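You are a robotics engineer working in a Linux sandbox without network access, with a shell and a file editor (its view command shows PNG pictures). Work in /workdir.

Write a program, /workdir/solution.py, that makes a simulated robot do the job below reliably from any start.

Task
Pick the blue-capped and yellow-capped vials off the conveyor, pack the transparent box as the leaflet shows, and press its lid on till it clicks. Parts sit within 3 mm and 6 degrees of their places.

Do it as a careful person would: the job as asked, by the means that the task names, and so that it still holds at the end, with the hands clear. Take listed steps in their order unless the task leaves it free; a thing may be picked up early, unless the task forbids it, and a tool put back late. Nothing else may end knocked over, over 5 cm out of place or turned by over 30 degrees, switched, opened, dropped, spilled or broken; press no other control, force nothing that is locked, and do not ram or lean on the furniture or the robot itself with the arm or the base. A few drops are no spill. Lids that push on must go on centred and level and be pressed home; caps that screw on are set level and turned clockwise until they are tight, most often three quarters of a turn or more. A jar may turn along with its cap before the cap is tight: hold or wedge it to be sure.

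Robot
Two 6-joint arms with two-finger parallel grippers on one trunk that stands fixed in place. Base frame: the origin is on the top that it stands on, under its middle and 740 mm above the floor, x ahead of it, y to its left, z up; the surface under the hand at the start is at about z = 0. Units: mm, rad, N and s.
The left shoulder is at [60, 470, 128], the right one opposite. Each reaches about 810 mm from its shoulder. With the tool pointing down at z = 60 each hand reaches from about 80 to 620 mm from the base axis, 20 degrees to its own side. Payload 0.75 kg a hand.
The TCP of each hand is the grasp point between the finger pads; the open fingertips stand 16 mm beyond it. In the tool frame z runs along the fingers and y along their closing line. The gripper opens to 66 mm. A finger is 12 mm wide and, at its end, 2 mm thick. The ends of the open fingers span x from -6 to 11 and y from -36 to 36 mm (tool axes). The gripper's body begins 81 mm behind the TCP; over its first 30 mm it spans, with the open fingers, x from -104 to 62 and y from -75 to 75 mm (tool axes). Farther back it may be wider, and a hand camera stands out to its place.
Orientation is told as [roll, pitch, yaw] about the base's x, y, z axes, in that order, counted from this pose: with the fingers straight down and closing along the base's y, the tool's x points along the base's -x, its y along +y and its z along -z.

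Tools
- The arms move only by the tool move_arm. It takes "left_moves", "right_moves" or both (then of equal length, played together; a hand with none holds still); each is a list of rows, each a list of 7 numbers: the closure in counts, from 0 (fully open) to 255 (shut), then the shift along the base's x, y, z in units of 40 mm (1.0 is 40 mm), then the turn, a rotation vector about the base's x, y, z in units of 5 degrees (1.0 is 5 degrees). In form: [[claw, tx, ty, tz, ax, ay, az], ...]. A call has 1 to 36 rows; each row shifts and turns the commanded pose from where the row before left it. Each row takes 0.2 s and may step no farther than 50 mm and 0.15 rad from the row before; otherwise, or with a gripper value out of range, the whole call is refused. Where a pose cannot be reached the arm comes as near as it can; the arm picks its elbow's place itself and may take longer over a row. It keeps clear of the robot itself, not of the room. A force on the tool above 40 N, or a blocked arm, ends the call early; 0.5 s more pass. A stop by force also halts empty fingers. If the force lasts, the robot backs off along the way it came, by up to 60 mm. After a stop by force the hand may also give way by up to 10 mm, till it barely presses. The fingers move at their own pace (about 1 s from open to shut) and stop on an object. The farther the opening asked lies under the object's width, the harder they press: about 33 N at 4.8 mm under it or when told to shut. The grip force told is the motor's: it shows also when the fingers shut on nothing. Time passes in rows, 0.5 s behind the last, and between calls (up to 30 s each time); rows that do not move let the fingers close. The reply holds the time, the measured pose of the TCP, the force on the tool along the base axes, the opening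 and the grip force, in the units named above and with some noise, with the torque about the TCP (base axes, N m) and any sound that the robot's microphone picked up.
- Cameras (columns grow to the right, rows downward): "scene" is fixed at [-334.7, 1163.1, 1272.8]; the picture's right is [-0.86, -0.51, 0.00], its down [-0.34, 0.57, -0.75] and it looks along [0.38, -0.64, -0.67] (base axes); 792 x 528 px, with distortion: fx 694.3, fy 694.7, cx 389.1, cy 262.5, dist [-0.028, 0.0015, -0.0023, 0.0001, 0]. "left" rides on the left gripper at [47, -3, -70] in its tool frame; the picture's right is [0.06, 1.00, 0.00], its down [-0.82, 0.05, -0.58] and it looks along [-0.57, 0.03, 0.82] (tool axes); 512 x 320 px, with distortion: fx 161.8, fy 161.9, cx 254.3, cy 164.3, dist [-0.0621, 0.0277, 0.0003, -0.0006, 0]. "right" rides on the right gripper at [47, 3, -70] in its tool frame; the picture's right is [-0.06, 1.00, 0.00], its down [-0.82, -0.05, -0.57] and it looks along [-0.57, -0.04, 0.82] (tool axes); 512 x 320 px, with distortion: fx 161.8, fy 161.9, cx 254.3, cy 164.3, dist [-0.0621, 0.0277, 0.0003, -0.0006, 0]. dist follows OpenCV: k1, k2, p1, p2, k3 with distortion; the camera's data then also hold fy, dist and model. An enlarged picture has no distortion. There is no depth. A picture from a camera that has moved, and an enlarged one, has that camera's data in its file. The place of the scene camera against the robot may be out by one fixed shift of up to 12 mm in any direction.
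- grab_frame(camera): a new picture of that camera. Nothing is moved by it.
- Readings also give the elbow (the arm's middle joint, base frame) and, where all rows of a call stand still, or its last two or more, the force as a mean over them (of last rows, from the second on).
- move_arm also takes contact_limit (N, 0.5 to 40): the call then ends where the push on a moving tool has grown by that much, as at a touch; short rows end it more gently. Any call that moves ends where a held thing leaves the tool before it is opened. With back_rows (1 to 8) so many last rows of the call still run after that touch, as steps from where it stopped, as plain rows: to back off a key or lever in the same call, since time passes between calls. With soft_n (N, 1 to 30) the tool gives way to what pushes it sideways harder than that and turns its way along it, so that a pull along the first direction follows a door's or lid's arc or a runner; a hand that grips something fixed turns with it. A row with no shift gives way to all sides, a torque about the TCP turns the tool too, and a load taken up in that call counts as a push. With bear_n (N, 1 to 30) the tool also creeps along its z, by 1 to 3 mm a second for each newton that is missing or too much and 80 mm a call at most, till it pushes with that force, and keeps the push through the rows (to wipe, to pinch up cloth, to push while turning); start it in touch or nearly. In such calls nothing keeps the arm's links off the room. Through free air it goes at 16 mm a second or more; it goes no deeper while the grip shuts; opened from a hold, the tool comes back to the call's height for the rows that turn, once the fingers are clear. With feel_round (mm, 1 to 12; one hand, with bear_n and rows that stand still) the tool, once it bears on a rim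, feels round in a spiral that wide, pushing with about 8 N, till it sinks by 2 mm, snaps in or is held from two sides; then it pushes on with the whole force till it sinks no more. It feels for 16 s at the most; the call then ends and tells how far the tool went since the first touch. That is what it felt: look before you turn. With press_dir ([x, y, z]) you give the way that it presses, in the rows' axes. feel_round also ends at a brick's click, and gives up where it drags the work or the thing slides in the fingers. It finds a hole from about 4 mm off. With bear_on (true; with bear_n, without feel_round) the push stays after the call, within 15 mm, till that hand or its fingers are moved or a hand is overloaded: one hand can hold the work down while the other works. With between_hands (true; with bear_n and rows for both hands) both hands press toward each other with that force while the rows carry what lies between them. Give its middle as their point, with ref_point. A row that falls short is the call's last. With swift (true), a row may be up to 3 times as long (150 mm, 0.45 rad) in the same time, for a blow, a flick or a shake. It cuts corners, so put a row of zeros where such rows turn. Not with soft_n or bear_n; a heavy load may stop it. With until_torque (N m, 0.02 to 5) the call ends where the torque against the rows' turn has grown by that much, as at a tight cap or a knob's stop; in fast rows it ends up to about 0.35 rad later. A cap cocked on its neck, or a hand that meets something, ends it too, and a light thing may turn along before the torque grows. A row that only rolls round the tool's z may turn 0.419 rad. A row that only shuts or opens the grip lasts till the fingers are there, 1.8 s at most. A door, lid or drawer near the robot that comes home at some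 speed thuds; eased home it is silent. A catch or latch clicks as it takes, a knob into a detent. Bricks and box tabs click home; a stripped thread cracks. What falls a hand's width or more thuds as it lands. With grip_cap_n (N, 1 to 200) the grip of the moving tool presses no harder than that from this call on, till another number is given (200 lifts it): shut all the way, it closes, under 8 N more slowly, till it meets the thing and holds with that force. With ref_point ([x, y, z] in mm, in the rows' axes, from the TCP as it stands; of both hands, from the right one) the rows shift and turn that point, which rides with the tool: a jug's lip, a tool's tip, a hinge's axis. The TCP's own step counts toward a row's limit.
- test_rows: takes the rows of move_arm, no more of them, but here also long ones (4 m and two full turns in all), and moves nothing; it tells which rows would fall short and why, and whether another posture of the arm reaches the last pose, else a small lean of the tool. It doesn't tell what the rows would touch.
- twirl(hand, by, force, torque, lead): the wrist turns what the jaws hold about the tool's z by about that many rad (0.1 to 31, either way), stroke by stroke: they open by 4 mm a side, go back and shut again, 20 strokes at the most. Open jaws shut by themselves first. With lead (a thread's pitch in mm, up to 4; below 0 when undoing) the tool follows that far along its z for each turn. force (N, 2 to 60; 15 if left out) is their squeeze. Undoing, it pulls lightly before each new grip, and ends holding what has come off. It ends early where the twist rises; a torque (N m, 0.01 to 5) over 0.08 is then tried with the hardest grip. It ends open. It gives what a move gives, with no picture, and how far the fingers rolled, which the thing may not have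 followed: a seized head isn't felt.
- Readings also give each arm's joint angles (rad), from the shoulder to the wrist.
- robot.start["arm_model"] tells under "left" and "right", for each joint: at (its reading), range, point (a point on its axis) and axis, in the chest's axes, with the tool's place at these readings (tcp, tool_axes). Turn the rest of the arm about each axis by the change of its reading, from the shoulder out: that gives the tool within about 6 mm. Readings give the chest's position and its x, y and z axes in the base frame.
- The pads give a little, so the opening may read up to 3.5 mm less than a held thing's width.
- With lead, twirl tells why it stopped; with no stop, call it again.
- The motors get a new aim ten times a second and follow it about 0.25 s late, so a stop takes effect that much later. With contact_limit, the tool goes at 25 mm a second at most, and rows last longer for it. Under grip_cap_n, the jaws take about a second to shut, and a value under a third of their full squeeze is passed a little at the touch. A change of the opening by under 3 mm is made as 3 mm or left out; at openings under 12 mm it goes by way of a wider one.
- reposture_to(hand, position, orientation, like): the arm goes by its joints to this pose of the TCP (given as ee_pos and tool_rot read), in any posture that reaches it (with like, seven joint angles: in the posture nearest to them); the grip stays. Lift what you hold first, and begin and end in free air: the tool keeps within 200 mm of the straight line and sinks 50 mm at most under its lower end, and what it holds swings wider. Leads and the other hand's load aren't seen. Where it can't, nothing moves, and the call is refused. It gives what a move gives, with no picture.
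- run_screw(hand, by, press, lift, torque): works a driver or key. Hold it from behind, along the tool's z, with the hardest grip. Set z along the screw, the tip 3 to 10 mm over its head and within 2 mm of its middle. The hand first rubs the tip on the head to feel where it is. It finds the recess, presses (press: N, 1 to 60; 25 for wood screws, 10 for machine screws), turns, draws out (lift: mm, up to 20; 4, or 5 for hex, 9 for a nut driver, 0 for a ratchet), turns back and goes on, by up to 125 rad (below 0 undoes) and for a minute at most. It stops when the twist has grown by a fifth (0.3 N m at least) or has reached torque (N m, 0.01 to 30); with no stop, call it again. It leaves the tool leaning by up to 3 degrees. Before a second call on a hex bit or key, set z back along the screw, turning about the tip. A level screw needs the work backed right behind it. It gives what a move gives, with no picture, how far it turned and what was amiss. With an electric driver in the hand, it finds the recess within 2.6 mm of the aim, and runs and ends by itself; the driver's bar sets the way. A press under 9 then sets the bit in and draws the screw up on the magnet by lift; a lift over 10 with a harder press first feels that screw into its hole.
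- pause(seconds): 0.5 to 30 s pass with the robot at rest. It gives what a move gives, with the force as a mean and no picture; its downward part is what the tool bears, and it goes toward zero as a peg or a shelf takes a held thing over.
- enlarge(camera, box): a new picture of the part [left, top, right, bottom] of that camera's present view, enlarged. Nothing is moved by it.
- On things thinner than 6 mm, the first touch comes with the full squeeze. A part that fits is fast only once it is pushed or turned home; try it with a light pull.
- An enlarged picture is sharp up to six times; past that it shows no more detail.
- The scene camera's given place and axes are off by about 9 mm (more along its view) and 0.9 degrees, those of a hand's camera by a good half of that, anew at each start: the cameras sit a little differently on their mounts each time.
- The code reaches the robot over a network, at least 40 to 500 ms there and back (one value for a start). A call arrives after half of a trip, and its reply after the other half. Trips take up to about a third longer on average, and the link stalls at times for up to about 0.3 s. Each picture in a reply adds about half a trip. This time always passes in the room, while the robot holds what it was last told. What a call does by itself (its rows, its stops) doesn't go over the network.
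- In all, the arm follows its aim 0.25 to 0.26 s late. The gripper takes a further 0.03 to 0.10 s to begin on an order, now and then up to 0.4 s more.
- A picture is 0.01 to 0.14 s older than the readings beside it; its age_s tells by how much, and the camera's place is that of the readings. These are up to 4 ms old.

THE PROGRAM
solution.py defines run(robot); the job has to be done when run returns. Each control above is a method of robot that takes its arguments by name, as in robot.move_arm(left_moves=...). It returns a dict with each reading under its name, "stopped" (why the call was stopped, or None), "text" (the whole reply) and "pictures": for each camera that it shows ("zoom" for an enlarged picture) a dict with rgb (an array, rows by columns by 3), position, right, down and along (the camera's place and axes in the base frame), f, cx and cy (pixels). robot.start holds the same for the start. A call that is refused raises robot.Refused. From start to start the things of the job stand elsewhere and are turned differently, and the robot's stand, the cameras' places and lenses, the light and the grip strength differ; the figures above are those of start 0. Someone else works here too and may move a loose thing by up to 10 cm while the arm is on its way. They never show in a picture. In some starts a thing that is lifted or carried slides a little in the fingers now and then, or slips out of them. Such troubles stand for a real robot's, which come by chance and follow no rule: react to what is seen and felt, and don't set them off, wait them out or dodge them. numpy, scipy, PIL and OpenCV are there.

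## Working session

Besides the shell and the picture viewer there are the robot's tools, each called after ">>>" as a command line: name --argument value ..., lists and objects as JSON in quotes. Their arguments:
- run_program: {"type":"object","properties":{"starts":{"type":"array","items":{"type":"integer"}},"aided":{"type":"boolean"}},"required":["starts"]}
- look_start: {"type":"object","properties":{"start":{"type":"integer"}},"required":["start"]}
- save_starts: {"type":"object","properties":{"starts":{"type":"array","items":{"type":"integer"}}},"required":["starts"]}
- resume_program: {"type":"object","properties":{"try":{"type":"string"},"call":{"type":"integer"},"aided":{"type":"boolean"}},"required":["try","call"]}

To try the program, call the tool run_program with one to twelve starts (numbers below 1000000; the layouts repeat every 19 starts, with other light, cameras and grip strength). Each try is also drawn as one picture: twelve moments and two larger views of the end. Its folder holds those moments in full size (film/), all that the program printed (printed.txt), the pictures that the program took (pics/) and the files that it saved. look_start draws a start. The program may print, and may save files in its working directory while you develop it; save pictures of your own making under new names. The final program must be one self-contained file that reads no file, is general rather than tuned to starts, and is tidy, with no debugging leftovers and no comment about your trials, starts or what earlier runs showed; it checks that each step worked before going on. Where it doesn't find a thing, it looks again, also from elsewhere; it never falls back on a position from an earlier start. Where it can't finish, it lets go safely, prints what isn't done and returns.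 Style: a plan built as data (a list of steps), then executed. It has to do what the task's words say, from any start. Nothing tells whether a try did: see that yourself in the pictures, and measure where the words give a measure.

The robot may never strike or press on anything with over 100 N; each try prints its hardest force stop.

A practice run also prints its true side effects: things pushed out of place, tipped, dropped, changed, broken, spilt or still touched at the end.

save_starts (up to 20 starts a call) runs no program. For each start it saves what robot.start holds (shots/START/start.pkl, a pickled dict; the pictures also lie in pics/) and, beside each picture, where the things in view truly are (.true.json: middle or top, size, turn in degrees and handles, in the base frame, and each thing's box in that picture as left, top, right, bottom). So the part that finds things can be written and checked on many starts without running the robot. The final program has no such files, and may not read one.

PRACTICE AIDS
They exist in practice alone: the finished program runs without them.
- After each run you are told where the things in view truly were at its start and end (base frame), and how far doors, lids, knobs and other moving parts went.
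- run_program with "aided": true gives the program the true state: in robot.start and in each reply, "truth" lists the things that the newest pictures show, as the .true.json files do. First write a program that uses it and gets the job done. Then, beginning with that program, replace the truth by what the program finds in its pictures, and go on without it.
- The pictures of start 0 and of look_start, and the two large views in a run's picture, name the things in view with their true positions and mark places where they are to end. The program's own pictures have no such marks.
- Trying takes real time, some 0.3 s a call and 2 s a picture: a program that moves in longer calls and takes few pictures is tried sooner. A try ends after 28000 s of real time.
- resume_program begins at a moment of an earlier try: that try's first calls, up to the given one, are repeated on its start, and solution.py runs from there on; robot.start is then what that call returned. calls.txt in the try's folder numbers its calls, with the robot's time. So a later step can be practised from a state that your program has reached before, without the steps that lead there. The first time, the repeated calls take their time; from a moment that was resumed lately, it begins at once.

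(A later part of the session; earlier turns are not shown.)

>>> run_program --starts '[124,125,126,127,128,129,130,131,132,136,155,134]'

```text
start 124: the program ran to its end; ended at 840 s after 458 calls; force stops 0; side effects: none; picture: runs/024_start124/film.png
truly, at the start (base frame, mm): vial insert middle [130.0, 285.0, 19.0], turned 149.0 degrees; blue-capped sample vial middle [322.0, 323.0, 74.0], turned 51.0 degrees; blue-capped sample vial middle [336.0, 374.0, 74.0], turned -55.0 degrees; yellow-capped solvent vial middle [325.0, 215.0, 74.0], turned -135.0 degrees; blue-capped sample vial middle [332.0, 152.0, 74.0], turned -117.0 degrees; blue-capped sample vial middle [335.0, 95.0, 74.0], turned -50.0 degrees; yellow-capped solvent vial middle [329.0, 33.0, 74.0], turned -91.0 degrees; blue-capped sample vial middle [328.0, -15.0, 74.0], turned -98.0 degrees; blue-capped sample vial middle [334.0, -146.0, 74.0], turned -117.0 degrees; yellow-capped solvent vial middle [334.0, -207.0, 74.0], turned -138.0 degrees; blue-capped sample vial middle [324.0, -254.0, 74.0], turned 2.0 degrees; blue-capped sample vial middle [330.0, -456.0, 74.0], turned -53.0 degrees; yellow-capped solvent vial middle [328.0, -387.0, 74.0], turned -125.0 degrees; desiccant canister middle [264.0, -179.0, 16.0], turned -143.0 degrees; transparent lid middle [92.0, -272.0, 16.0], turned -166.0 degrees; red-capped sample vial middle [334.0, -84.0, 74.0], turned -134.0 degrees
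truly, at the end (base frame, mm): vial insert middle [175.0, -23.0, 23.0], turned 90.0 degrees; blue-capped sample vial middle [216.0, 63.0, 31.0], turned -9.0 degrees; blue-capped sample vial middle [215.0, 23.0, 31.0], turned -56.0 degrees; yellow-capped solvent vial middle [175.0, 63.0, 31.0], turned 174.0 degrees; blue-capped sample vial middle [133.0, 22.0, 31.0], turned -87.0 degrees; blue-capped sample vial middle [134.0, 63.0, 31.0], turned -96.0 degrees; yellow-capped solvent vial middle [174.0, 22.0, 31.0], turned -106.0 degrees; blue-capped sample vial middle [134.0, -110.0, 31.0], turned -53.0 degrees; blue-capped sample vial middle [215.0, -69.0, 31.0], turned -153.0 degrees; yellow-capped solvent vial middle [175.0, -109.0, 31.0], turned -94.0 degrees; blue-capped sample vial middle [134.0, -68.0, 31.0], turned -28.0 degrees; blue-capped sample vial middle [215.0, -110.0, 31.0], turned 22.0 degrees; yellow-capped solvent vial middle [175.0, -69.0, 31.0], turned -66.0 degrees; desiccant canister middle [175.0, -24.0, 38.0], turned -114.0 degrees; transparent lid middle [175.0, -24.0, 72.0], turned -90.0 degrees; red-capped sample vial middle [334.0, -84.0, 74.0], turned -134.0 degrees
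real 863 s, cpu 81 s, calls 458, pictures 138

start 125: the program ran to its end; ended at 860 s after 451 calls; force stops 0; side effects: none; picture: runs/024_start125/film.png
truly, at the start (base frame, mm): vial insert middle [195.0, 297.0, 19.0], turned 10.0 degrees; blue-capped sample vial middle [436.0, 406.0, 74.0], turned -88.0 degrees; blue-capped sample vial middle [439.0, 324.0, 74.0], turned 95.0 degrees; yellow-capped solvent vial middle [426.0, 265.0, 74.0], turned -135.0 degrees; blue-capped sample vial middle [435.0, 222.0, 74.0], turned 2.0 degrees; blue-capped sample vial middle [435.0, 145.0, 74.0], turned -50.0 degrees; yellow-capped solvent vial middle [429.0, 83.0, 74.0], turned -91.0 degrees; blue-capped sample vial middle [425.0, 14.0, 74.0], turned -88.0 degrees; blue-capped sample vial middle [434.0, -96.0, 74.0], turned -117.0 degrees; yellow-capped solvent vial middle [434.0, -157.0, 74.0], turned -138.0 degrees; blue-capped sample vial middle [432.0, -222.0, 74.0], turned -90.0 degrees; blue-capped sample vial middle [431.0, -395.0, 74.0], turned -3.0 degrees; yellow-capped solvent vial middle [428.0, -337.0, 74.0], turned -125.0 degrees; desiccant canister middle [379.0, 32.0, 16.0], turned -115.0 degrees; transparent lid middle [143.0, -256.0, 16.0], turned -48.0 degrees; red-capped sample vial middle [434.0, -34.0, 74.0], turned -134.0 degrees
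truly, at the end (base frame, mm): vial insert middle [273.0, 26.0, 23.0], turned -90.0 degrees; blue-capped sample vial middle [233.0, -20.0, 31.0], turned -90.0 degrees; blue-capped sample vial middle [231.0, 113.0, 31.0], turned 21.0 degrees; yellow-capped solvent vial middle [273.0, 72.0, 31.0], turned -164.0 degrees; blue-capped sample vial middle [233.0, 72.0, 31.0], turned 18.0 degrees; blue-capped sample vial middle [314.0, 113.0, 31.0], turned -96.0 degrees; yellow-capped solvent vial middle [273.0, 113.0, 31.0], turned -135.0 degrees; blue-capped sample vial middle [314.0, 72.0, 31.0], turned -57.0 degrees; blue-capped sample vial middle [314.0, -19.0, 31.0], turned -132.0 degrees; yellow-capped solvent vial middle [273.0, -60.0, 31.0], turned -93.0 degrees; blue-capped sample vial middle [314.0, -60.0, 31.0], turned -120.0 degrees; blue-capped sample vial middle [233.0, -60.0, 31.0], turned 73.0 degrees; yellow-capped solvent vial middle [274.0, -20.0, 31.0], turned -80.0 degrees; desiccant canister middle [274.0, 27.0, 38.0], turned -175.0 degrees; transparent lid middle [274.0, 26.0, 72.0], turned -90.0 degrees
real 913 s, cpu 73 s, calls 451, pictures 139

start 126: the program ran to its end; ended at 916 s after 465 calls; force stops 0; side effects: none; picture: runs/024_start126/film.png
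truly, at the start (base frame, mm): vial insert middle [274.0, 366.0, 19.0], turned -179.0 degrees; blue-capped sample vial middle [440.0, 397.0, 74.0], turned 173.0 degrees; blue-capped sample vial middle [428.0, 511.0, 74.0], turned -13.0 degrees; yellow-capped solvent vial middle [425.0, 316.0, 74.0], turned -135.0 degrees; blue-capped sample vial middle [425.0, 266.0, 74.0], turned 143.0 degrees; blue-capped sample vial middle [424.0, 205.0, 74.0], turned -52.0 degrees; yellow-capped solvent vial middle [429.0, 133.0, 74.0], turned -91.0 degrees; blue-capped sample vial middle [430.0, 90.0, 74.0], turned -82.0 degrees; blue-capped sample vial middle [434.0, -46.0, 74.0], turned -117.0 degrees; yellow-capped solvent vial middle [439.0, -363.0, 74.0], turned -120.0 degrees; blue-capped sample vial middle [429.0, -152.0, 74.0], turned -92.0 degrees; blue-capped sample vial middle [427.0, -225.0, 74.0], turned -108.0 degrees; yellow-capped solvent vial middle [428.0, -287.0, 74.0], turned -125.0 degrees; desiccant canister middle [522.0, -36.0, 16.0], turned 13.0 degrees; transparent lid middle [206.0, -254.0, 16.0], turned -166.0 degrees; large transparent box middle [275.0, 75.0, 31.0], turned -90.0 degrees
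truly, at the end (base frame, mm): vial insert middle [274.0, 77.0, 23.0], turned 90.0 degrees; blue-capped sample vial middle [314.0, 123.0, 31.0], turned 158.0 degrees; blue-capped sample vial middle [232.0, 164.0, 31.0], turned -102.0 degrees; yellow-capped solvent vial middle [273.0, 122.0, 31.0], turned -164.0 degrees; blue-capped sample vial middle [314.0, 164.0, 31.0], turned 82.0 degrees; blue-capped sample vial middle [232.0, 122.0, 31.0], turned -37.0 degrees; yellow-capped solvent vial middle [275.0, 164.0, 31.0], turned -135.0 degrees; blue-capped sample vial middle [314.0, 33.0, 31.0], turned -67.0 degrees; blue-capped sample vial middle [315.0, -8.0, 31.0], turned -176.0 degrees; yellow-capped solvent vial middle [274.0, 32.0, 31.0], turned -75.0 degrees; blue-capped sample vial middle [232.0, 32.0, 31.0], turned -137.0 degrees; blue-capped sample vial middle [232.0, -8.0, 31.0], turned -49.0 degrees; yellow-capped solvent vial middle [274.0, -9.0, 31.0], turned -65.0 degrees; desiccant canister middle [274.0, 78.0, 38.0], turned 59.0 degrees; transparent lid middle [274.0, 76.0, 72.0], turned -90.0 degrees
real 940 s, cpu 70 s, calls 465, pictures 142

start 127: the program ran to its end; ended at 953 s after 492 calls; force stops 0; side effects: none; picture: runs/024_start127/film.png
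truly, at the start (base frame, mm): vial insert middle [249.0, 356.0, 19.0], turned 177.0 degrees; blue-capped sample vial middle [429.0, 487.0, 74.0], turned -86.0 degrees; blue-capped sample vial middle [426.0, 376.0, 74.0], turned -102.0 degrees; yellow-capped solvent vial middle [426.0, 315.0, 74.0], turned -135.0 degrees; blue-capped sample vial middle [432.0, 252.0, 74.0], turned -117.0 degrees; blue-capped sample vial middle [424.0, 175.0, 74.0], turned 12.0 degrees; yellow-capped solvent vial middle [429.0, 133.0, 74.0], turned -91.0 degrees; blue-capped sample vial middle [434.0, -46.0, 74.0], turned -117.0 degrees; yellow-capped solvent vial middle [434.0, -107.0, 74.0], turned -138.0 degrees; blue-capped sample vial middle [425.0, -166.0, 74.0], turned -90.0 degrees; blue-capped sample vial middle [427.0, -225.0, 74.0], turned -108.0 degrees; yellow-capped solvent vial middle [428.0, -287.0, 74.0], turned -125.0 degrees; desiccant canister middle [512.0, 13.0, 16.0], turned 154.0 degrees; transparent lid middle [120.0, -290.0, 16.0], turned -152.0 degrees; red-capped sample vial middle [434.0, 16.0, 74.0], turned -134.0 degrees; large transparent box middle [275.0, 75.0, 31.0], turned -90.0 degrees
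truly, at the end (base frame, mm): vial insert middle [275.0, 75.0, 23.0], turned 90.0 degrees; blue-capped sample vial middle [234.0, 121.0, 31.0], turned -86.0 degrees; blue-capped sample vial middle [316.0, 121.0, 31.0], turned -101.0 degrees; yellow-capped solvent vial middle [275.0, 120.0, 31.0], turned -164.0 degrees; blue-capped sample vial middle [316.0, 162.0, 31.0], turned -176.0 degrees; blue-capped sample vial middle [233.0, 162.0, 31.0], turned -34.0 degrees; yellow-capped solvent vial middle [274.0, 162.0, 31.0], turned -135.0 degrees; blue-capped sample vial middle [315.0, 31.0, 31.0], turned -69.0 degrees; blue-capped sample vial middle [316.0, -11.0, 31.0], turned -177.0 degrees; yellow-capped solvent vial middle [275.0, 31.0, 31.0], turned -108.0 degrees; blue-capped sample vial middle [234.0, 31.0, 31.0], turned -131.0 degrees; blue-capped sample vial middle [233.0, -12.0, 31.0], turned -55.0 degrees; yellow-capped solvent vial middle [274.0, -11.0, 31.0], turned -65.0 degrees; desiccant canister middle [275.0, 74.0, 38.0], turned 153.0 degrees; transparent lid middle [275.0, 74.0, 72.0], turned 90.0 degrees
real 934 s, cpu 75 s, calls 492, pictures 145

start 128: the program ran to its end; ended at 885 s after 485 calls; force stops 1, the hardest at 46 N; side effects: none; picture: runs/024_start128/film.png
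truly, at the start (base frame, mm): vial insert middle [41.0, 278.0, 19.0], turned -17.0 degrees; blue-capped sample vial middle [387.0, 398.0, 74.0], turned -91.0 degrees; blue-capped sample vial middle [387.0, 455.0, 74.0], turned -136.0 degrees; yellow-capped solvent vial middle [389.0, 280.0, 74.0], turned -79.0 degrees; blue-capped sample vial middle [382.0, 202.0, 74.0], turned -117.0 degrees; blue-capped sample vial middle [385.0, 145.0, 74.0], turned -50.0 degrees; yellow-capped solvent vial middle [372.0, 100.0, 74.0], turned -86.0 degrees; blue-capped sample vial middle [376.0, 43.0, 74.0], turned -85.0 degrees; blue-capped sample vial middle [384.0, -96.0, 74.0], turned -117.0 degrees; yellow-capped solvent vial middle [384.0, -157.0, 74.0], turned -138.0 degrees; blue-capped sample vial middle [380.0, -224.0, 74.0], turned -85.0 degrees; blue-capped sample vial middle [377.0, -275.0, 74.0], turned -108.0 degrees; yellow-capped solvent vial middle [372.0, -389.0, 74.0], turned -17.0 degrees; desiccant canister middle [425.0, -215.0, 16.0], turned 78.0 degrees; transparent lid middle [147.0, -254.0, 16.0], turned -93.0 degrees; red-capped sample vial middle [384.0, -34.0, 74.0], turned -134.0 degrees
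truly, at the end (base frame, mm): vial insert middle [224.0, 27.0, 23.0], turned 90.0 degrees; blue-capped sample vial middle [182.0, 73.0, 31.0], turned -91.0 degrees; blue-capped sample vial middle [264.0, 72.0, 31.0], turned -151.0 degrees; yellow-capped solvent vial middle [223.0, 72.0, 31.0], turned -111.0 degrees; blue-capped sample vial middle [265.0, 113.0, 31.0], turned -163.0 degrees; blue-capped sample vial middle [183.0, 114.0, 31.0], turned -97.0 degrees; yellow-capped solvent vial middle [223.0, 114.0, 31.0], turned -116.0 degrees; blue-capped sample vial middle [183.0, -17.0, 31.0], turned -176.0 degrees; blue-capped sample vial middle [265.0, -60.0, 31.0], turned -73.0 degrees; yellow-capped solvent vial middle [223.0, -19.0, 31.0], turned -109.0 degrees; blue-capped sample vial middle [181.0, -59.0, 31.0], turned -25.0 degrees; blue-capped sample vial middle [264.0, -17.0, 31.0], turned -108.0 degrees; yellow-capped solvent vial middle [223.0, -60.0, 31.0], turned 56.0 degrees; desiccant canister middle [223.0, 27.0, 38.0], turned -28.0 degrees; transparent lid middle [224.0, 26.0, 72.0], turned -90.0 degrees
put the desiccant into the middle of the insert: the right arm was stopped in row 3 (right hand): the force on the tool passed its limit at 46 N (the readings are from after the stop)
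real 938 s, cpu 78 s, calls 485, pictures 148

start 129: the program ran to its end; ended at 831 s after 479 calls; force stops 0; side effects: none; picture: runs/024_start129/film.png
truly, at the start (base frame, mm): vial insert middle [221.0, 542.0, 19.0], turned 80.0 degrees; blue-capped sample vial middle [426.0, 536.0, 74.0], turned 99.0 degrees; blue-capped sample vial middle [429.0, 411.0, 74.0], turned -95.0 degrees; yellow-capped solvent vial middle [425.0, 366.0, 74.0], turned -135.0 degrees; blue-capped sample vial middle [432.0, 302.0, 74.0], turned -117.0 degrees; blue-capped sample vial middle [439.0, 235.0, 74.0], turned -153.0 degrees; yellow-capped solvent vial middle [429.0, 183.0, 74.0], turned -91.0 degrees; blue-capped sample vial middle [425.0, 118.0, 74.0], turned -86.0 degrees; blue-capped sample vial middle [428.0, 22.0, 74.0], turned 83.0 degrees; yellow-capped solvent vial middle [434.0, -57.0, 74.0], turned -138.0 degrees; blue-capped sample vial middle [437.0, -114.0, 74.0], turned -89.0 degrees; blue-capped sample vial middle [427.0, -175.0, 74.0], turned -108.0 degrees; yellow-capped solvent vial middle [438.0, -290.0, 74.0], turned 137.0 degrees; desiccant canister middle [93.0, 148.0, 16.0], turned 2.0 degrees; transparent lid middle [136.0, -196.0, 16.0], turned -131.0 degrees; large transparent box middle [275.0, 125.0, 31.0], turned -90.0 degrees
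truly, at the end (base frame, mm): vial insert middle [275.0, 125.0, 23.0], turned -90.0 degrees; blue-capped sample vial middle [315.0, 171.0, 31.0], turned 52.0 degrees; blue-capped sample vial middle [315.0, 211.0, 31.0], turned -170.0 degrees; yellow-capped solvent vial middle [274.0, 211.0, 31.0], turned 163.0 degrees; blue-capped sample vial middle [317.0, 81.0, 31.0], turned -115.0 degrees; blue-capped sample vial middle [234.0, 79.0, 31.0], turned -123.0 degrees; yellow-capped solvent vial middle [276.0, 170.0, 31.0], turned -104.0 degrees; blue-capped sample vial middle [233.0, 210.0, 31.0], turned -39.0 degrees; blue-capped sample vial middle [235.0, 170.0, 31.0], turned 40.0 degrees; yellow-capped solvent vial middle [276.0, 81.0, 31.0], turned -130.0 degrees; blue-capped sample vial middle [317.0, 39.0, 31.0], turned -58.0 degrees; blue-capped sample vial middle [234.0, 38.0, 31.0], turned -62.0 degrees; yellow-capped solvent vial middle [275.0, 39.0, 31.0], turned -162.0 degrees; desiccant canister middle [274.0, 126.0, 38.0], turned 33.0 degrees; transparent lid middle [274.0, 125.0, 72.0], turned -90.0 degrees; large transparent box middle [274.0, 125.0, 31.0], turned -90.0 degrees
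real 870 s, cpu 78 s, calls 479, pictures 147

start 130: the program ran to its end; ended at 886 s after 447 calls; force stops 0; side effects: none; picture: runs/024_start130/film.png
truly, at the start (base frame, mm): vial insert middle [292.0, 389.0, 19.0], turned 84.0 degrees; blue-capped sample vial middle [438.0, 463.0, 74.0], turned -98.0 degrees; blue-capped sample vial middle [426.0, 376.0, 74.0], turned -102.0 degrees; yellow-capped solvent vial middle [426.0, 315.0, 74.0], turned -135.0 degrees; blue-capped sample vial middle [424.0, 269.0, 74.0], turned -137.0 degrees; blue-capped sample vial middle [435.0, 195.0, 74.0], turned -50.0 degrees; yellow-capped solvent vial middle [429.0, 133.0, 74.0], turned -91.0 degrees; blue-capped sample vial middle [426.0, 74.0, 74.0], turned -84.0 degrees; blue-capped sample vial middle [434.0, -46.0, 74.0], turned -117.0 degrees; yellow-capped solvent vial middle [434.0, -107.0, 74.0], turned -138.0 degrees; blue-capped sample vial middle [430.0, -347.0, 74.0], turned 45.0 degrees; blue-capped sample vial middle [440.0, -235.0, 74.0], turned -176.0 degrees; yellow-capped solvent vial middle [428.0, -287.0, 74.0], turned -125.0 degrees; desiccant canister middle [271.0, -94.0, 16.0], turned -74.0 degrees; transparent lid middle [171.0, -246.0, 16.0], turned 149.0 degrees; red-capped sample vial middle [434.0, 16.0, 74.0], turned -134.0 degrees
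truly, at the end (base frame, mm): vial insert middle [274.0, 77.0, 23.0], turned 90.0 degrees; blue-capped sample vial middle [233.0, 123.0, 31.0], turned -99.0 degrees; blue-capped sample vial middle [315.0, 122.0, 31.0], turned -117.0 degrees; yellow-capped solvent vial middle [274.0, 122.0, 31.0], turned -166.0 degrees; blue-capped sample vial middle [315.0, 162.0, 31.0], turned -107.0 degrees; blue-capped sample vial middle [314.0, 32.0, 31.0], turned -51.0 degrees; yellow-capped solvent vial middle [275.0, 164.0, 31.0], turned -136.0 degrees; blue-capped sample vial middle [233.0, 164.0, 31.0], turned -126.0 degrees; blue-capped sample vial middle [315.0, -9.0, 31.0], turned -177.0 degrees; yellow-capped solvent vial middle [274.0, 32.0, 31.0], turned -124.0 degrees; blue-capped sample vial middle [232.0, -10.0, 31.0], turned 119.0 degrees; blue-capped sample vial middle [232.0, 31.0, 31.0], turned 156.0 degrees; yellow-capped solvent vial middle [273.0, -9.0, 31.0], turned -76.0 degrees; desiccant canister middle [274.0, 77.0, 38.0], turned -59.0 degrees; transparent lid middle [274.0, 76.0, 72.0], turned 90.0 degrees
real 885 s, cpu 70 s, calls 447, pictures 136

start 131: the program ran to its end; ended at 859 s after 456 calls; force stops 0; side effects: none; picture: runs/024_start131/film.png
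truly, at the start (base frame, mm): vial insert middle [243.0, 459.0, 19.0], turned -124.0 degrees; blue-capped sample vial middle [438.0, 492.0, 74.0], turned -82.0 degrees; blue-capped sample vial middle [420.0, 418.0, 74.0], turned 28.0 degrees; yellow-capped solvent vial middle [426.0, 365.0, 74.0], turned -135.0 degrees; blue-capped sample vial middle [432.0, 302.0, 74.0], turned -117.0 degrees; blue-capped sample vial middle [438.0, 257.0, 74.0], turned 77.0 degrees; yellow-capped solvent vial middle [429.0, 183.0, 74.0], turned -91.0 degrees; blue-capped sample vial middle [432.0, 113.0, 74.0], turned -92.0 degrees; blue-capped sample vial middle [421.0, 1.0, 74.0], turned 124.0 degrees; yellow-capped solvent vial middle [434.0, -57.0, 74.0], turned -138.0 degrees; blue-capped sample vial middle [436.0, -129.0, 74.0], turned -91.0 degrees; blue-capped sample vial middle [427.0, -175.0, 74.0], turned -108.0 degrees; yellow-capped solvent vial middle [420.0, -242.0, 74.0], turned 54.0 degrees; desiccant canister middle [62.0, 138.0, 16.0], turned -164.0 degrees; transparent lid middle [156.0, -262.0, 16.0], turned -69.0 degrees; red-capped sample vial middle [434.0, 66.0, 74.0], turned -134.0 degrees
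truly, at the end (base frame, mm): vial insert middle [273.0, 127.0, 23.0], turned -90.0 degrees; blue-capped sample vial middle [313.0, 171.0, 31.0], turned -82.0 degrees; blue-capped sample vial middle [313.0, 82.0, 31.0], turned 12.0 degrees; yellow-capped solvent vial middle [273.0, 172.0, 31.0], turned 179.0 degrees; blue-capped sample vial middle [231.0, 214.0, 31.0], turned -176.0 degrees; blue-capped sample vial middle [231.0, 82.0, 31.0], turned 105.0 degrees; yellow-capped solvent vial middle [272.0, 214.0, 31.0], turned -137.0 degrees; blue-capped sample vial middle [313.0, 214.0, 31.0], turned -123.0 degrees; blue-capped sample vial middle [231.0, 171.0, 31.0], turned 63.0 degrees; yellow-capped solvent vial middle [273.0, 81.0, 31.0], turned -109.0 degrees; blue-capped sample vial middle [313.0, 40.0, 31.0], turned -62.0 degrees; blue-capped sample vial middle [231.0, 40.0, 31.0], turned -47.0 degrees; yellow-capped solvent vial middle [273.0, 42.0, 31.0], turned 114.0 degrees; desiccant canister middle [272.0, 127.0, 38.0], turned -130.0 degrees; transparent lid middle [274.0, 125.0, 72.0], turned -90.0 degrees; large transparent box middle [274.0, 125.0, 31.0], turned -90.0 degrees
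put the desiccant into the middle of the insert: the desiccant is no longer where it was
real 878 s, cpu 75 s, calls 456, pictures 142

start 132: the program ran to its end; ended at 942 s after 452 calls; force stops 0; side effects: none; picture: runs/024_start132/film.png
truly, at the start (base frame, mm): vial insert middle [127.0, 235.0, 19.0], turned -65.0 degrees; blue-capped sample vial middle [435.0, 325.0, 74.0], turned -102.0 degrees; blue-capped sample vial middle [436.0, 265.0, 74.0], turned -87.0 degrees; yellow-capped solvent vial middle [421.0, 383.0, 74.0], turned -111.0 degrees; blue-capped sample vial middle [432.0, 152.0, 74.0], turned -117.0 degrees; blue-capped sample vial middle [421.0, 82.0, 74.0], turned 57.0 degrees; yellow-capped solvent vial middle [429.0, 33.0, 74.0], turned -91.0 degrees; blue-capped sample vial middle [426.0, -26.0, 74.0], turned -84.0 degrees; blue-capped sample vial middle [434.0, -146.0, 74.0], turned -117.0 degrees; yellow-capped solvent vial middle [434.0, -207.0, 74.0], turned -138.0 degrees; blue-capped sample vial middle [428.0, -278.0, 74.0], turned -89.0 degrees; blue-capped sample vial middle [427.0, -325.0, 74.0], turned -108.0 degrees; yellow-capped solvent vial middle [428.0, -387.0, 74.0], turned -125.0 degrees; desiccant canister middle [297.0, -186.0, 16.0], turned 4.0 degrees; transparent lid middle [267.0, -340.0, 16.0], turned 151.0 degrees; red-capped sample vial middle [434.0, -84.0, 74.0], turned -134.0 degrees
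truly, at the end (base frame, mm): vial insert middle [273.0, -26.0, 23.0], turned -90.0 degrees; blue-capped sample vial middle [314.0, 60.0, 31.0], turned -177.0 degrees; blue-capped sample vial middle [231.0, 61.0, 31.0], turned -57.0 degrees; yellow-capped solvent vial middle [273.0, 20.0, 31.0], turned -161.0 degrees; blue-capped sample vial middle [232.0, 19.0, 31.0], turned -73.0 degrees; blue-capped sample vial middle [314.0, 19.0, 31.0], turned 71.0 degrees; yellow-capped solvent vial middle [274.0, 59.0, 31.0], turned -76.0 degrees; blue-capped sample vial middle [315.0, -71.0, 31.0], turned -55.0 degrees; blue-capped sample vial middle [232.0, -113.0, 31.0], turned -164.0 degrees; yellow-capped solvent vial middle [272.0, -112.0, 31.0], turned -79.0 degrees; blue-capped sample vial middle [232.0, -72.0, 31.0], turned -105.0 degrees; blue-capped sample vial middle [314.0, -113.0, 31.0], turned -49.0 degrees; yellow-capped solvent vial middle [273.0, -72.0, 31.0], turned -82.0 degrees; desiccant canister middle [274.0, -27.0, 38.0], turned 18.0 degrees; transparent lid middle [274.0, -25.0, 72.0], turned -90.0 degrees; red-capped sample vial middle [434.0, -84.0, 74.0], turned -134.0 degrees
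real 921 s, cpu 74 s, calls 452, pictures 138

start 136: the program ran to its end; ended at 784 s after 452 calls; force stops 0; side effects: none; picture: runs/024_start136/film.png
truly, at the start (base frame, mm): vial insert middle [214.0, 239.0, 19.0], turned 165.0 degrees; blue-capped sample vial middle [430.0, 346.0, 74.0], turned -91.0 degrees; blue-capped sample vial middle [426.0, 276.0, 74.0], turned -102.0 degrees; yellow-capped solvent vial middle [425.0, 215.0, 74.0], turned -135.0 degrees; blue-capped sample vial middle [432.0, 152.0, 74.0], turned -117.0 degrees; blue-capped sample vial middle [435.0, 95.0, 74.0], turned -50.0 degrees; yellow-capped solvent vial middle [429.0, 33.0, 74.0], turned -91.0 degrees; blue-capped sample vial middle [435.0, -17.0, 74.0], turned -88.0 degrees; blue-capped sample vial middle [434.0, -146.0, 74.0], turned -117.0 degrees; yellow-capped solvent vial middle [434.0, -227.0, 74.0], turned 66.0 degrees; blue-capped sample vial middle [438.0, -371.0, 74.0], turned -166.0 degrees; blue-capped sample vial middle [427.0, -325.0, 74.0], turned -108.0 degrees; yellow-capped solvent vial middle [421.0, -443.0, 74.0], turned -67.0 degrees; desiccant canister middle [543.0, -113.0, 16.0], turned -82.0 degrees; transparent lid middle [260.0, -489.0, 16.0], turned 63.0 degrees; red-capped sample vial middle [434.0, -84.0, 74.0], turned -134.0 degrees
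truly, at the end (base frame, mm): vial insert middle [276.0, -23.0, 23.0], turned 90.0 degrees; blue-capped sample vial middle [235.0, 63.0, 31.0], turned -167.0 degrees; blue-capped sample vial middle [235.0, 21.0, 31.0], turned -88.0 degrees; yellow-capped solvent vial middle [276.0, 22.0, 31.0], turned -165.0 degrees; blue-capped sample vial middle [316.0, 63.0, 31.0], turned -148.0 degrees; blue-capped sample vial middle [316.0, 22.0, 31.0], turned -36.0 degrees; yellow-capped solvent vial middle [277.0, 63.0, 31.0], turned -137.0 degrees; blue-capped sample vial middle [317.0, -69.0, 31.0], turned -104.0 degrees; blue-capped sample vial middle [318.0, -109.0, 31.0], turned -76.0 degrees; yellow-capped solvent vial middle [276.0, -69.0, 31.0], turned 95.0 degrees; blue-capped sample vial middle [235.0, -69.0, 31.0], turned 178.0 degrees; blue-capped sample vial middle [235.0, -110.0, 31.0], turned -33.0 degrees; yellow-capped solvent vial middle [276.0, -110.0, 31.0], turned 22.0 degrees; desiccant canister middle [276.0, -24.0, 38.0], turned -23.0 degrees; transparent lid middle [275.0, -24.0, 72.0], turned 90.0 degrees; red-capped sample vial middle [434.0, -84.0, 74.0], turned -134.0 degrees
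real 822 s, cpu 71 s, calls 452, pictures 140

start 155: the program ran to its end; ended at 784 s after 454 calls; force stops 0; side effects: none; picture: runs/024_start155/film.png
truly, at the start (base frame, mm): vial insert middle [214.0, 239.0, 19.0], turned 165.0 degrees; blue-capped sample vial middle [430.0, 346.0, 74.0], turned -91.0 degrees; blue-capped sample vial middle [426.0, 276.0, 74.0], turned -102.0 degrees; yellow-capped solvent vial middle [425.0, 215.0, 74.0], turned -135.0 degrees; blue-capped sample vial middle [432.0, 152.0, 74.0], turned -117.0 degrees; blue-capped sample vial middle [435.0, 95.0, 74.0], turned -50.0 degrees; yellow-capped solvent vial middle [429.0, 33.0, 74.0], turned -91.0 degrees; blue-capped sample vial middle [435.0, -17.0, 74.0], turned -88.0 degrees; blue-capped sample vial middle [434.0, -146.0, 74.0], turned -117.0 degrees; yellow-capped solvent vial middle [434.0, -227.0, 74.0], turned 66.0 degrees; blue-capped sample vial middle [438.0, -371.0, 74.0], turned -166.0 degrees; blue-capped sample vial middle [427.0, -325.0, 74.0], turned -108.0 degrees; yellow-capped solvent vial middle [421.0, -443.0, 74.0], turned -67.0 degrees; desiccant canister middle [543.0, -113.0, 16.0], turned -82.0 degrees; transparent lid middle [260.0, -489.0, 16.0], turned 63.0 degrees; red-capped sample vial middle [434.0, -84.0, 74.0], turned -134.0 degrees
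truly, at the end (base frame, mm): vial insert middle [273.0, -25.0, 23.0], turned 90.0 degrees; blue-capped sample vial middle [231.0, 62.0, 31.0], turned -168.0 degrees; blue-capped sample vial middle [231.0, 20.0, 31.0], turned -88.0 degrees; yellow-capped solvent vial middle [272.0, 21.0, 31.0], turned -165.0 degrees; blue-capped sample vial middle [314.0, 62.0, 31.0], turned -164.0 degrees; blue-capped sample vial middle [313.0, 20.0, 31.0], turned -37.0 degrees; yellow-capped solvent vial middle [273.0, 61.0, 31.0], turned -137.0 degrees; blue-capped sample vial middle [313.0, -71.0, 31.0], turned -119.0 degrees; blue-capped sample vial middle [313.0, -111.0, 31.0], turned -75.0 degrees; yellow-capped solvent vial middle [272.0, -71.0, 31.0], turned 95.0 degrees; blue-capped sample vial middle [231.0, -71.0, 31.0], turned 177.0 degrees; blue-capped sample vial middle [231.0, -112.0, 31.0], turned -34.0 degrees; yellow-capped solvent vial middle [272.0, -111.0, 31.0], turned 22.0 degrees; desiccant canister middle [272.0, -25.0, 38.0], turned -22.0 degrees; transparent lid middle [274.0, -24.0, 72.0], turned 90.0 degrees; red-capped sample vial middle [434.0, -84.0, 74.0], turned -134.0 degrees
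real 849 s, cpu 71 s, calls 454, pictures 139

start 134: the program ran to its end; ended at 807 s after 480 calls; force stops 0; side effects: none; picture: runs/024_start134/film.png
truly, at the start (base frame, mm): vial insert middle [260.0, 364.0, 19.0], turned 36.0 degrees; blue-capped sample vial middle [421.0, 370.0, 74.0], turned 170.0 degrees; blue-capped sample vial middle [422.0, 443.0, 74.0], turned -91.0 degrees; yellow-capped solvent vial middle [426.0, 265.0, 74.0], turned -135.0 degrees; blue-capped sample vial middle [432.0, 202.0, 74.0], turned -117.0 degrees; blue-capped sample vial middle [435.0, 145.0, 74.0], turned -50.0 degrees; yellow-capped solvent vial middle [429.0, 83.0, 74.0], turned -91.0 degrees; blue-capped sample vial middle [430.0, 25.0, 74.0], turned -97.0 degrees; blue-capped sample vial middle [434.0, -96.0, 74.0], turned -117.0 degrees; yellow-capped solvent vial middle [434.0, -157.0, 74.0], turned -138.0 degrees; blue-capped sample vial middle [429.0, -225.0, 74.0], turned -98.0 degrees; blue-capped sample vial middle [427.0, -275.0, 74.0], turned -108.0 degrees; yellow-capped solvent vial middle [428.0, -337.0, 74.0], turned -125.0 degrees; desiccant canister middle [504.0, 17.0, 16.0], turned -151.0 degrees; transparent lid middle [279.0, -317.0, 16.0], turned -162.0 degrees; red-capped sample vial middle [434.0, -34.0, 74.0], turned -134.0 degrees
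truly, at the end (base frame, mm): vial insert middle [274.0, 24.0, 23.0], turned -90.0 degrees; blue-capped sample vial middle [233.0, 69.0, 31.0], turned 172.0 degrees; blue-capped sample vial middle [314.0, 111.0, 31.0], turned -167.0 degrees; yellow-capped solvent vial middle [273.0, 70.0, 31.0], turned -163.0 degrees; blue-capped sample vial middle [315.0, 70.0, 31.0], turned -86.0 degrees; blue-capped sample vial middle [233.0, 110.0, 31.0], turned -97.0 degrees; yellow-capped solvent vial middle [273.0, 110.0, 31.0], turned -136.0 degrees; blue-capped sample vial middle [314.0, -21.0, 31.0], turned -82.0 degrees; blue-capped sample vial middle [314.0, -63.0, 31.0], turned -88.0 degrees; yellow-capped solvent vial middle [273.0, -63.0, 31.0], turned -93.0 degrees; blue-capped sample vial middle [233.0, -63.0, 31.0], turned -37.0 degrees; blue-capped sample vial middle [233.0, -22.0, 31.0], turned -138.0 degrees; yellow-capped solvent vial middle [273.0, -22.0, 31.0], turned -81.0 degrees; desiccant canister middle [273.0, 24.0, 38.0], turned -136.0 degrees; transparent lid middle [274.0, 24.0, 72.0], turned -90.0 degrees
real 850 s, cpu 75 s, calls 480, pictures 145
```

```bash
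cd /workdir && ls && wc -l src/*.py && cat src/00_head.py src/10_geometry.py src/20_arm.py
```

```text
cal18.py
dev
devlib.py
edit.py
explib.py
geo.py
ins.py
mk.sh
mkres.py
old
pics
plot.py
pv.py
rp.py
runs
shape.py
shots
slides.py
solution.py
src
st.py
start0
t1.py
t10.py
t11.py
t12.py
t13.py
t14.py
t15.py
t16.py
t17.py
t18.py
t19.py
t2.py
t20.py
t21.py
t22.py
t23.py
t24.py
t25.py
t26.py
t27.py
t28.py
t29.py
t3.py
t30.py
t31.py
t32.py
t33.py
t34.py
t35.py
t36.py
t37.py
t38.py
t39.py
t4.py
t40.py
t41.py
t42.py
t43.py
t44.py
t45.py
t46.py
t47.py
t48.py
t5.py
t6.py
t7.py
t8.py
t9.py
tmp
tools_common.py
view.py
vw.py
world.py
   23 src/00_head.py
   72 src/10_geometry.py
  242 src/20_arm.py
  233 src/30_vision.py
  208 src/40_parts.py
  275 src/50_bench.py
  246 src/60_hands.py
  181 src/70_job.py
   42 src/90_plan.py
 1522 total
"""Packs the sample vial box: insert, yellow vials, blue vials, desiccant, lid.

The arms' readings are off by several degrees, so each arm first calibrates itself on the
white insert and goes on refining that with every later look.  Each part is measured just
before it is gripped, again in the fingers over its place, and once more after release.
Lengths are in mm and angles in rad; poses are 4 x 4 matrices in the base frame.
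"""
from collections import namedtuple
from dataclasses import dataclass

import cv2
import numpy as np
from scipy.ndimage import map_coordinates
from scipy.optimize import least_squares, linear_sum_assignment
from scipy.spatial.transform import Rotation

DEG = np.pi / 180
X, Y, Z = np.eye(3)


class Trouble(Exception):
    """A step did not work out."""


# ---------------------------------------------------------------- geometry

def turn(vector):
    return cv2.Rodrigues(np.array(vector, float))[0]


def frame(position=(0, 0, 0), rotation=np.eye(3)):
    pose = np.eye(4)
    pose[:3, :3], pose[:3, 3] = rotation, position
    return pose


def flat(x, y, z, yaw=0.0):
    return frame((x, y, z), turn(Z * yaw))


def twist(vector):
    return frame(vector[:3], turn(vector[3:]))


def untwist(pose):
    return np.concatenate([pose[..., :3, 3], Rotation.from_matrix(pose[..., :3, :3]).as_rotvec()], -1)


def inv(pose):
    return np.linalg.inv(pose)


def carry(pose, points):
    return np.asarray(points, float) @ np.swapaxes(pose[..., :3, :3], -1, -2) + (
        pose[..., None, :3, 3] if pose.ndim > 2 else pose[:3, 3])


def shifted(pose, shift):
    return frame(shift) @ pose


def gap(start, goal):
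    """Shift and rotation vector, in base axes, that lead from one pose to the other."""
    rotation = goal[..., :3, :3] @ np.swapaxes(start[..., :3, :3], -1, -2)
    return np.concatenate([goal[..., :3, 3] - start[..., :3, 3], Rotation.from_matrix(rotation).as_rotvec()], -1)


def wrap(angle, period=2 * np.pi):
    return (angle + period / 2) % period - period / 2


def heading(pose):
    return np.arctan2(pose[1, 0], pose[0, 0])


def tilt(pose):
    return np.arccos(np.clip(pose[2, 2], -1, 1))


def norm(vector):
    return np.linalg.norm(vector, axis=-1)


def spokes(angles):
    angles = np.asarray(angles, float)
    return np.stack([np.cos(angles), np.sin(angles), np.zeros_like(angles)], -1)


DOWN = np.diag([-1.0, 1.0, -1.0])


def attitude(yaw, lean=0.0, roll=0.0):
    """Tool axes: fingers down, their tips swung by lean towards the direction yaw."""
    return turn(Z * yaw) @ turn(-Y * lean) @ turn(X * roll) @ DOWN


# ---------------------------------------------------------------- arms

JOINTS = [0, 1, 3, 4, 5, 6]
PLAY = np.array([0.12, 0.75, 0.4, 0.1, 0.15, 0.1]) * DEG     # how far friction lets each joint trail
WRIST = np.array([0.0, 0.0, -200.0])                         # in the tool frame
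FULL_OPENING = 66.0
TIP = 16.0                                                   # the fingertips lie this far beyond the TCP
PINCH = frame((2.5, 0.0, TIP - 7))                           # amid the part of the pads that grips
# Spread of an arm's unknowns: joint offsets, camera mount, give under gravity, footing on the bench.
SPREAD = np.r_[np.full(6, 2 * DEG), 4, 4, 7, np.full(3, 0.6 * DEG), np.full(4, 0.3 * DEG / 300),
               2, 2, 2, 0.5 * DEG, 0.5 * DEG]


def finger_span(z):
    """A finger's lowest and highest tool x, and its thickness, at tool z."""
    back = np.clip(TIP - z, 0, None)
    return -2 - 0.42 * back, 9.5 + 0.24 * back, np.minimum(2 + 0.36 * back, 24)


def camera_pose(picture):
    axes = np.array([picture['right'], picture['down'], picture['along']]).T
    return frame(picture['position'], Rotation.from_matrix(axes).as_matrix())


class Arm:
    """One arm: its calibrated kinematics and moves that allow for the joints' friction."""

    def __init__(self, robot, side):
        self.robot, self.side = robot, side
        start, model = robot.start, robot.start['arm_model'][side]
        chest = frame(start['chest position'])
        points = carry(chest, np.array(model['point'])[JOINTS])
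        axes = np.array(model['axis'])[JOINTS]
        self.screws = np.zeros((6, 4, 4))
        for screw, point, axis in zip(self.screws, points, axes / norm(axes)[:, None]):
            screw[:3, :3] = np.cross(np.eye(3), axis)
            screw[:3, 3] = np.cross(point, axis)
        self.rest = np.array(model['at'])[JOINTS]
        self.limits = np.array(model['range'])[JOINTS]
        self.limits[[2, 4], 0] = 0.12           # neither the elbow nor the wrist is to be straightened
        self.rest_tool = chest @ frame(model['tcp'], Rotation.from_matrix(np.array(model['tool_axes']).T).as_matrix())
        self.shoulder = points[1]
        self.sign = np.sign(self.shoulder[1])
        self.errors = np.zeros(len(SPREAD))
        self.lead = np.zeros(6)                 # how far each joint's aim lies ahead of the joint
        self.claw = 0.0
        self.calibrated = False
        self.heard = ''
        self.load = None                        # the thing in the fingers, with its pose in the tool frame
        self.read(start)
        self.mount = inv(self.reading) @ camera_pose(start['pictures'][side])
        self.mountings = [np.c_[np.diag([10, 0.4, 0.4, 0.4]), [10, 0, 0, 0]]]
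        self.wide = View(start['pictures'][side], self)

    def forward(self, angles):
        pose = np.eye(4)
        for screw, angle in zip(self.screws, np.moveaxis(angles - self.rest, -1, 0)):
            angle = np.asarray(angle)[..., None, None]
            pose = pose @ (np.eye(4) + np.sin(angle) * screw + (1 - np.cos(angle)) * (screw @ screw))
        return pose @ self.rest_tool

    def levers(self, angles):
        """How much the hand rises per radian of the four joints that bear its weight."""
        nudged = self.forward(angles[..., None, :] + np.vstack([np.zeros(6), np.eye(6)[1:5] * 1e-4]))
        heights = nudged[..., 2, 3] + nudged[..., 2, 2] * WRIST[2] / 2
        return (heights[..., 1:] - heights[..., :1]) / 1e-4

    def tool_at(self, angles, errors=None, levers=None):
        """Where the tool truly is when the motors read these angles."""
        errors = self.errors if errors is None else errors
        true = angles + errors[:6]
        true[..., 1:5] -= errors[12:16] * (self.levers(angles) if levers is None else levers)
        foot = self.shoulder * [1, 1, 0]
        return frame(foot + errors[16:19], turn([*errors[19:21], 0])) @ frame(-foot) @ self.forward(true)

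    def lens(self, errors=None):
        """The camera's pose in the tool frame."""
        return self.mount @ twist((self.errors if errors is None else errors)[6:12])

    @property
    def tool(self):
        return self.tool_at(self.angles)

    @staticmethod
    def rates(model, angles):
        """A model's pose at these angles and its Jacobian."""
        poses = model(angles + np.vstack([np.zeros(6), np.eye(6) * 1e-5]))
        return poses[0], gap(poses[:1], poses[1:]).T / 1e-5

    def solve(self, model, goal, angles, rounds=6):
        scale = np.r_[1, 1, 1, 200, 200, 200][:, None]
        for _ in range(rounds):
            pose, rates = self.rates(model, angles)
            rates, miss = rates * scale, gap(pose, goal) * scale[:, 0]
            if norm(miss) < 1e-3:
                break
            angles = angles + np.linalg.solve(rates.T @ rates + 20 * np.eye(6), rates.T @ miss)
        return angles

    def blend(self, angles, pose):
        """The joint angles that best agree with noisy readings of themselves and of the tool's pose."""
        model, rates = self.rates(self.forward, angles)
        weights = 1 / np.repeat([0.12, 0.05 * DEG], 3)
        rates = rates * weights[:, None]
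        return angles + np.linalg.solve(rates.T @ rates + np.eye(6) / (0.04 * DEG) ** 2, rates.T @ (gap(model, pose) * weights))

    def read(self, reply):
        key = self.side + '_'
        rotation = Rotation.from_euler('xyz', reply[key + 'tool_rot']).as_matrix() @ DOWN
        self.reading = frame(reply[key + 'ee_pos'], rotation)
        self.angles = self.blend(np.array(reply[key + 'joint angles'])[JOINTS], self.reading)
        self.width = reply[key + 'gripper_width']
        self.force = np.array(reply[key + 'ft_force'])
        self.heard += str(reply.get('heard') or '')

    def read_camera(self, told):
        """Takes a picture's pose as a newer reading.  How far out the camera sits, and the one
        shift by which these poses are off, are worked out from all pictures so far."""
        usual = np.array([47.25, -2.8 * self.sign, -70.0])
        self.mountings.append(np.c_[self.reading[:3, :3] @ usual, np.eye(3), (told - self.reading)[:3, 3]])
        rows = np.vstack(self.mountings)
        scale, *shift = np.linalg.lstsq(rows[:, :4], rows[:, 4], rcond=None)[0]
        self.mount[:3, 3] = scale * usual
        angles = self.solve(self.forward, inv(frame(shift)) @ told @ inv(self.mount), self.angles)
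        self.lead, self.angles = self.lead + self.angles - angles, angles

    def bearing(self, point):
        return np.arctan2(point[1] - self.shoulder[1], point[0] - self.shoulder[0])

    def route(self, start, goal, pace):
        """Poses from start to goal on an arc round the shoulder that does not wind up the wrist."""
        def polar(pose):
            offset, bearing = pose[:3, 3] - self.shoulder, self.bearing(pose[:3, 3])
            yaw = np.arctan2(-pose[0, 1], pose[1, 1])
            lean = untwist(frame(rotation=turn(-Z * yaw) @ pose[:3, :3] @ DOWN))[3:]
            return np.r_[bearing, norm(offset[:2]), offset[2], wrap(yaw - bearing), lean]

        def poses(count):
            return np.array([frame(self.shoulder + radius * spokes(bearing) + height * Z,
                                   turn(Z * (bearing + yaw)) @ turn(lean) @ DOWN)
                             for bearing, radius, height, yaw, *lean in np.linspace(*ends, count + 1)])

        ends = polar(start), polar(goal)
        coarse = poses(8)
        steps = gap(coarse[:-1], coarse[1:])
        longest = max(norm(steps[:, :3]).max() / pace, norm(steps[:, 3:]).max() / min(0.12, pace / 100))
        return poses(max(1, int(np.ceil(8 * longest))))

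    def send(self, steps, **options):
        """Plays steps (shift and rotation vector each); returns why the arm stopped, or None."""
        rows = [[self.claw, *map(float, step[:3] / 40), *map(float, step[3:] / (5 * DEG))] for step in steps]
        for first in range(0, len(rows), 36):
            reply = self.robot.move_arm(**{self.side + '_moves': rows[first:first + 36]}, **options)
            self.read(reply)
            if reply['stopped']:
                return reply['stopped']
        return None

    def follow(self, trail, touching=False):
        """Takes the joints through these angles, aiming each past them by its play."""
        aims, lead, resting = [self.angles + self.lead], np.clip(self.lead, -PLAY, PLAY), self.angles
        for angles in trail:
            moving = np.abs(angles - resting) > 0.02 * DEG
            lead = np.where(moving, np.sign(angles - resting) * PLAY, lead)
            if len(aims) == 1:
                aims.append(resting + lead)
            aims.append(angles + lead)
            resting = np.where(moving, angles, resting)
        poses, before, steps = self.forward(np.array(aims)), self.angles, []
        for step in gap(poses[:-1], poses[1:]):
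            count = int(max(norm(step[:3]) / 48, norm(step[3:]) / 0.145)) + 1
            steps += [step / count] * count
        stopped = self.send([*steps, np.zeros(6)])
        if stopped:
            self.lead = np.zeros(6)
            raise Trouble(f'the {self.side} arm was {stopped.split(";")[0]}')
        self.lead = aims[-1] - self.angles
        if not touching:
            self.lead = np.where(np.abs(self.angles - before) > 0.3 * DEG, lead, np.clip(self.lead, -PLAY, PLAY))

    def trail(self, goals, pace):
        """The joint angles on the way through these true poses, or None if the arm cannot take it."""
        trail, start = [self.angles], self.tool
        for goal in goals:
            for pose in self.route(start, goal, pace)[1:]:
                angles = self.solve(self.tool_at, pose, trail[-1], 4)
                beyond = np.abs(angles - self.limits.mean(1)) - np.ptp(self.limits, axis=1) / 2 + 0.02
                if (beyond > 0).any() or np.abs(angles - trail[-1]).max() > 0.6:
                    return None
                trail.append(angles)
            trail.append(trail[-1])
            start = goal
        return trail[1:-1]

    def move(self, *goals, pace=36.0, touching=False):
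        trail = self.trail(goals, pace)
        if trail is None:
            raise Trouble(f'the {self.side} arm cannot reach there')
        self.follow(trail, touching)

    def pull_up(self, height, pace=14.0):
        """Straight up if the joints allow it, else as straight as they do."""
        trail = self.trail([shifted(self.tool, Z * height)], pace)
        if trail is None:
            self.send([np.r_[Z * pace, 0, 0, 0]] * int(height / pace + 1))
        else:
            self.follow(trail)

    def nudge(self, goal, point, pace=4.0, touching=False):
        """A small exact move of a point of the tool.  The shoulder has too much play to turn
        back by a little, so the tool tilts slightly instead."""
        pose, rates = self.rates(lambda angles: self.tool_at(angles) @ frame(point), self.angles)
        miss = gap(pose, goal @ frame(point))
        step = np.linalg.solve(rates, miss)
        if step[1] * self.lead[1] < 0.5 * abs(step[1]) * PLAY[1] and abs(step[1]) < 0.5 * DEG:
            weights = np.array([10, 10, 2, 2 / DEG, 2 / DEG, 10 / DEG])
            others = [0, 2, 3, 4, 5]
            step = np.zeros(6)
            step[others] = np.linalg.lstsq(rates[:, others] * weights[:, None], miss * weights, rcond=None)[0]
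        count = int(max(norm(miss[:3]) / pace, norm(miss[3:]) / (2 * DEG))) + 1
        self.follow(self.angles + np.linspace(0, 1, count + 1)[1:, None] * step, touching)

    def set_opening(self, width):
        """Sets the opening that the next move will ask for."""
        self.claw = float(np.clip(255 * (1 - width / FULL_OPENING), 0, 255))

    def grip(self, width):
        """Opens or shuts the fingers and waits till they rest."""
        self.set_opening(width)
        for _ in range(4):
            before = self.width
            self.send(np.zeros((3, 6)))
            if abs(self.width - width) < 0.6 or abs(self.width - before) < 0.3:
                break


def astride(yaw, lean, height, setback):
    """The tool pose astride an upright axis at the origin, with the fingertips down to this height."""
    axes = attitude(yaw, lean)
    corners = np.array([[x, 0, TIP] for x in finger_span(TIP)[:2]]) - PINCH[:3, 3]
    return frame(Z * (height - (corners @ axes[2]).min()) - setback * spokes(yaw), axes) @ inv(PINCH)
```

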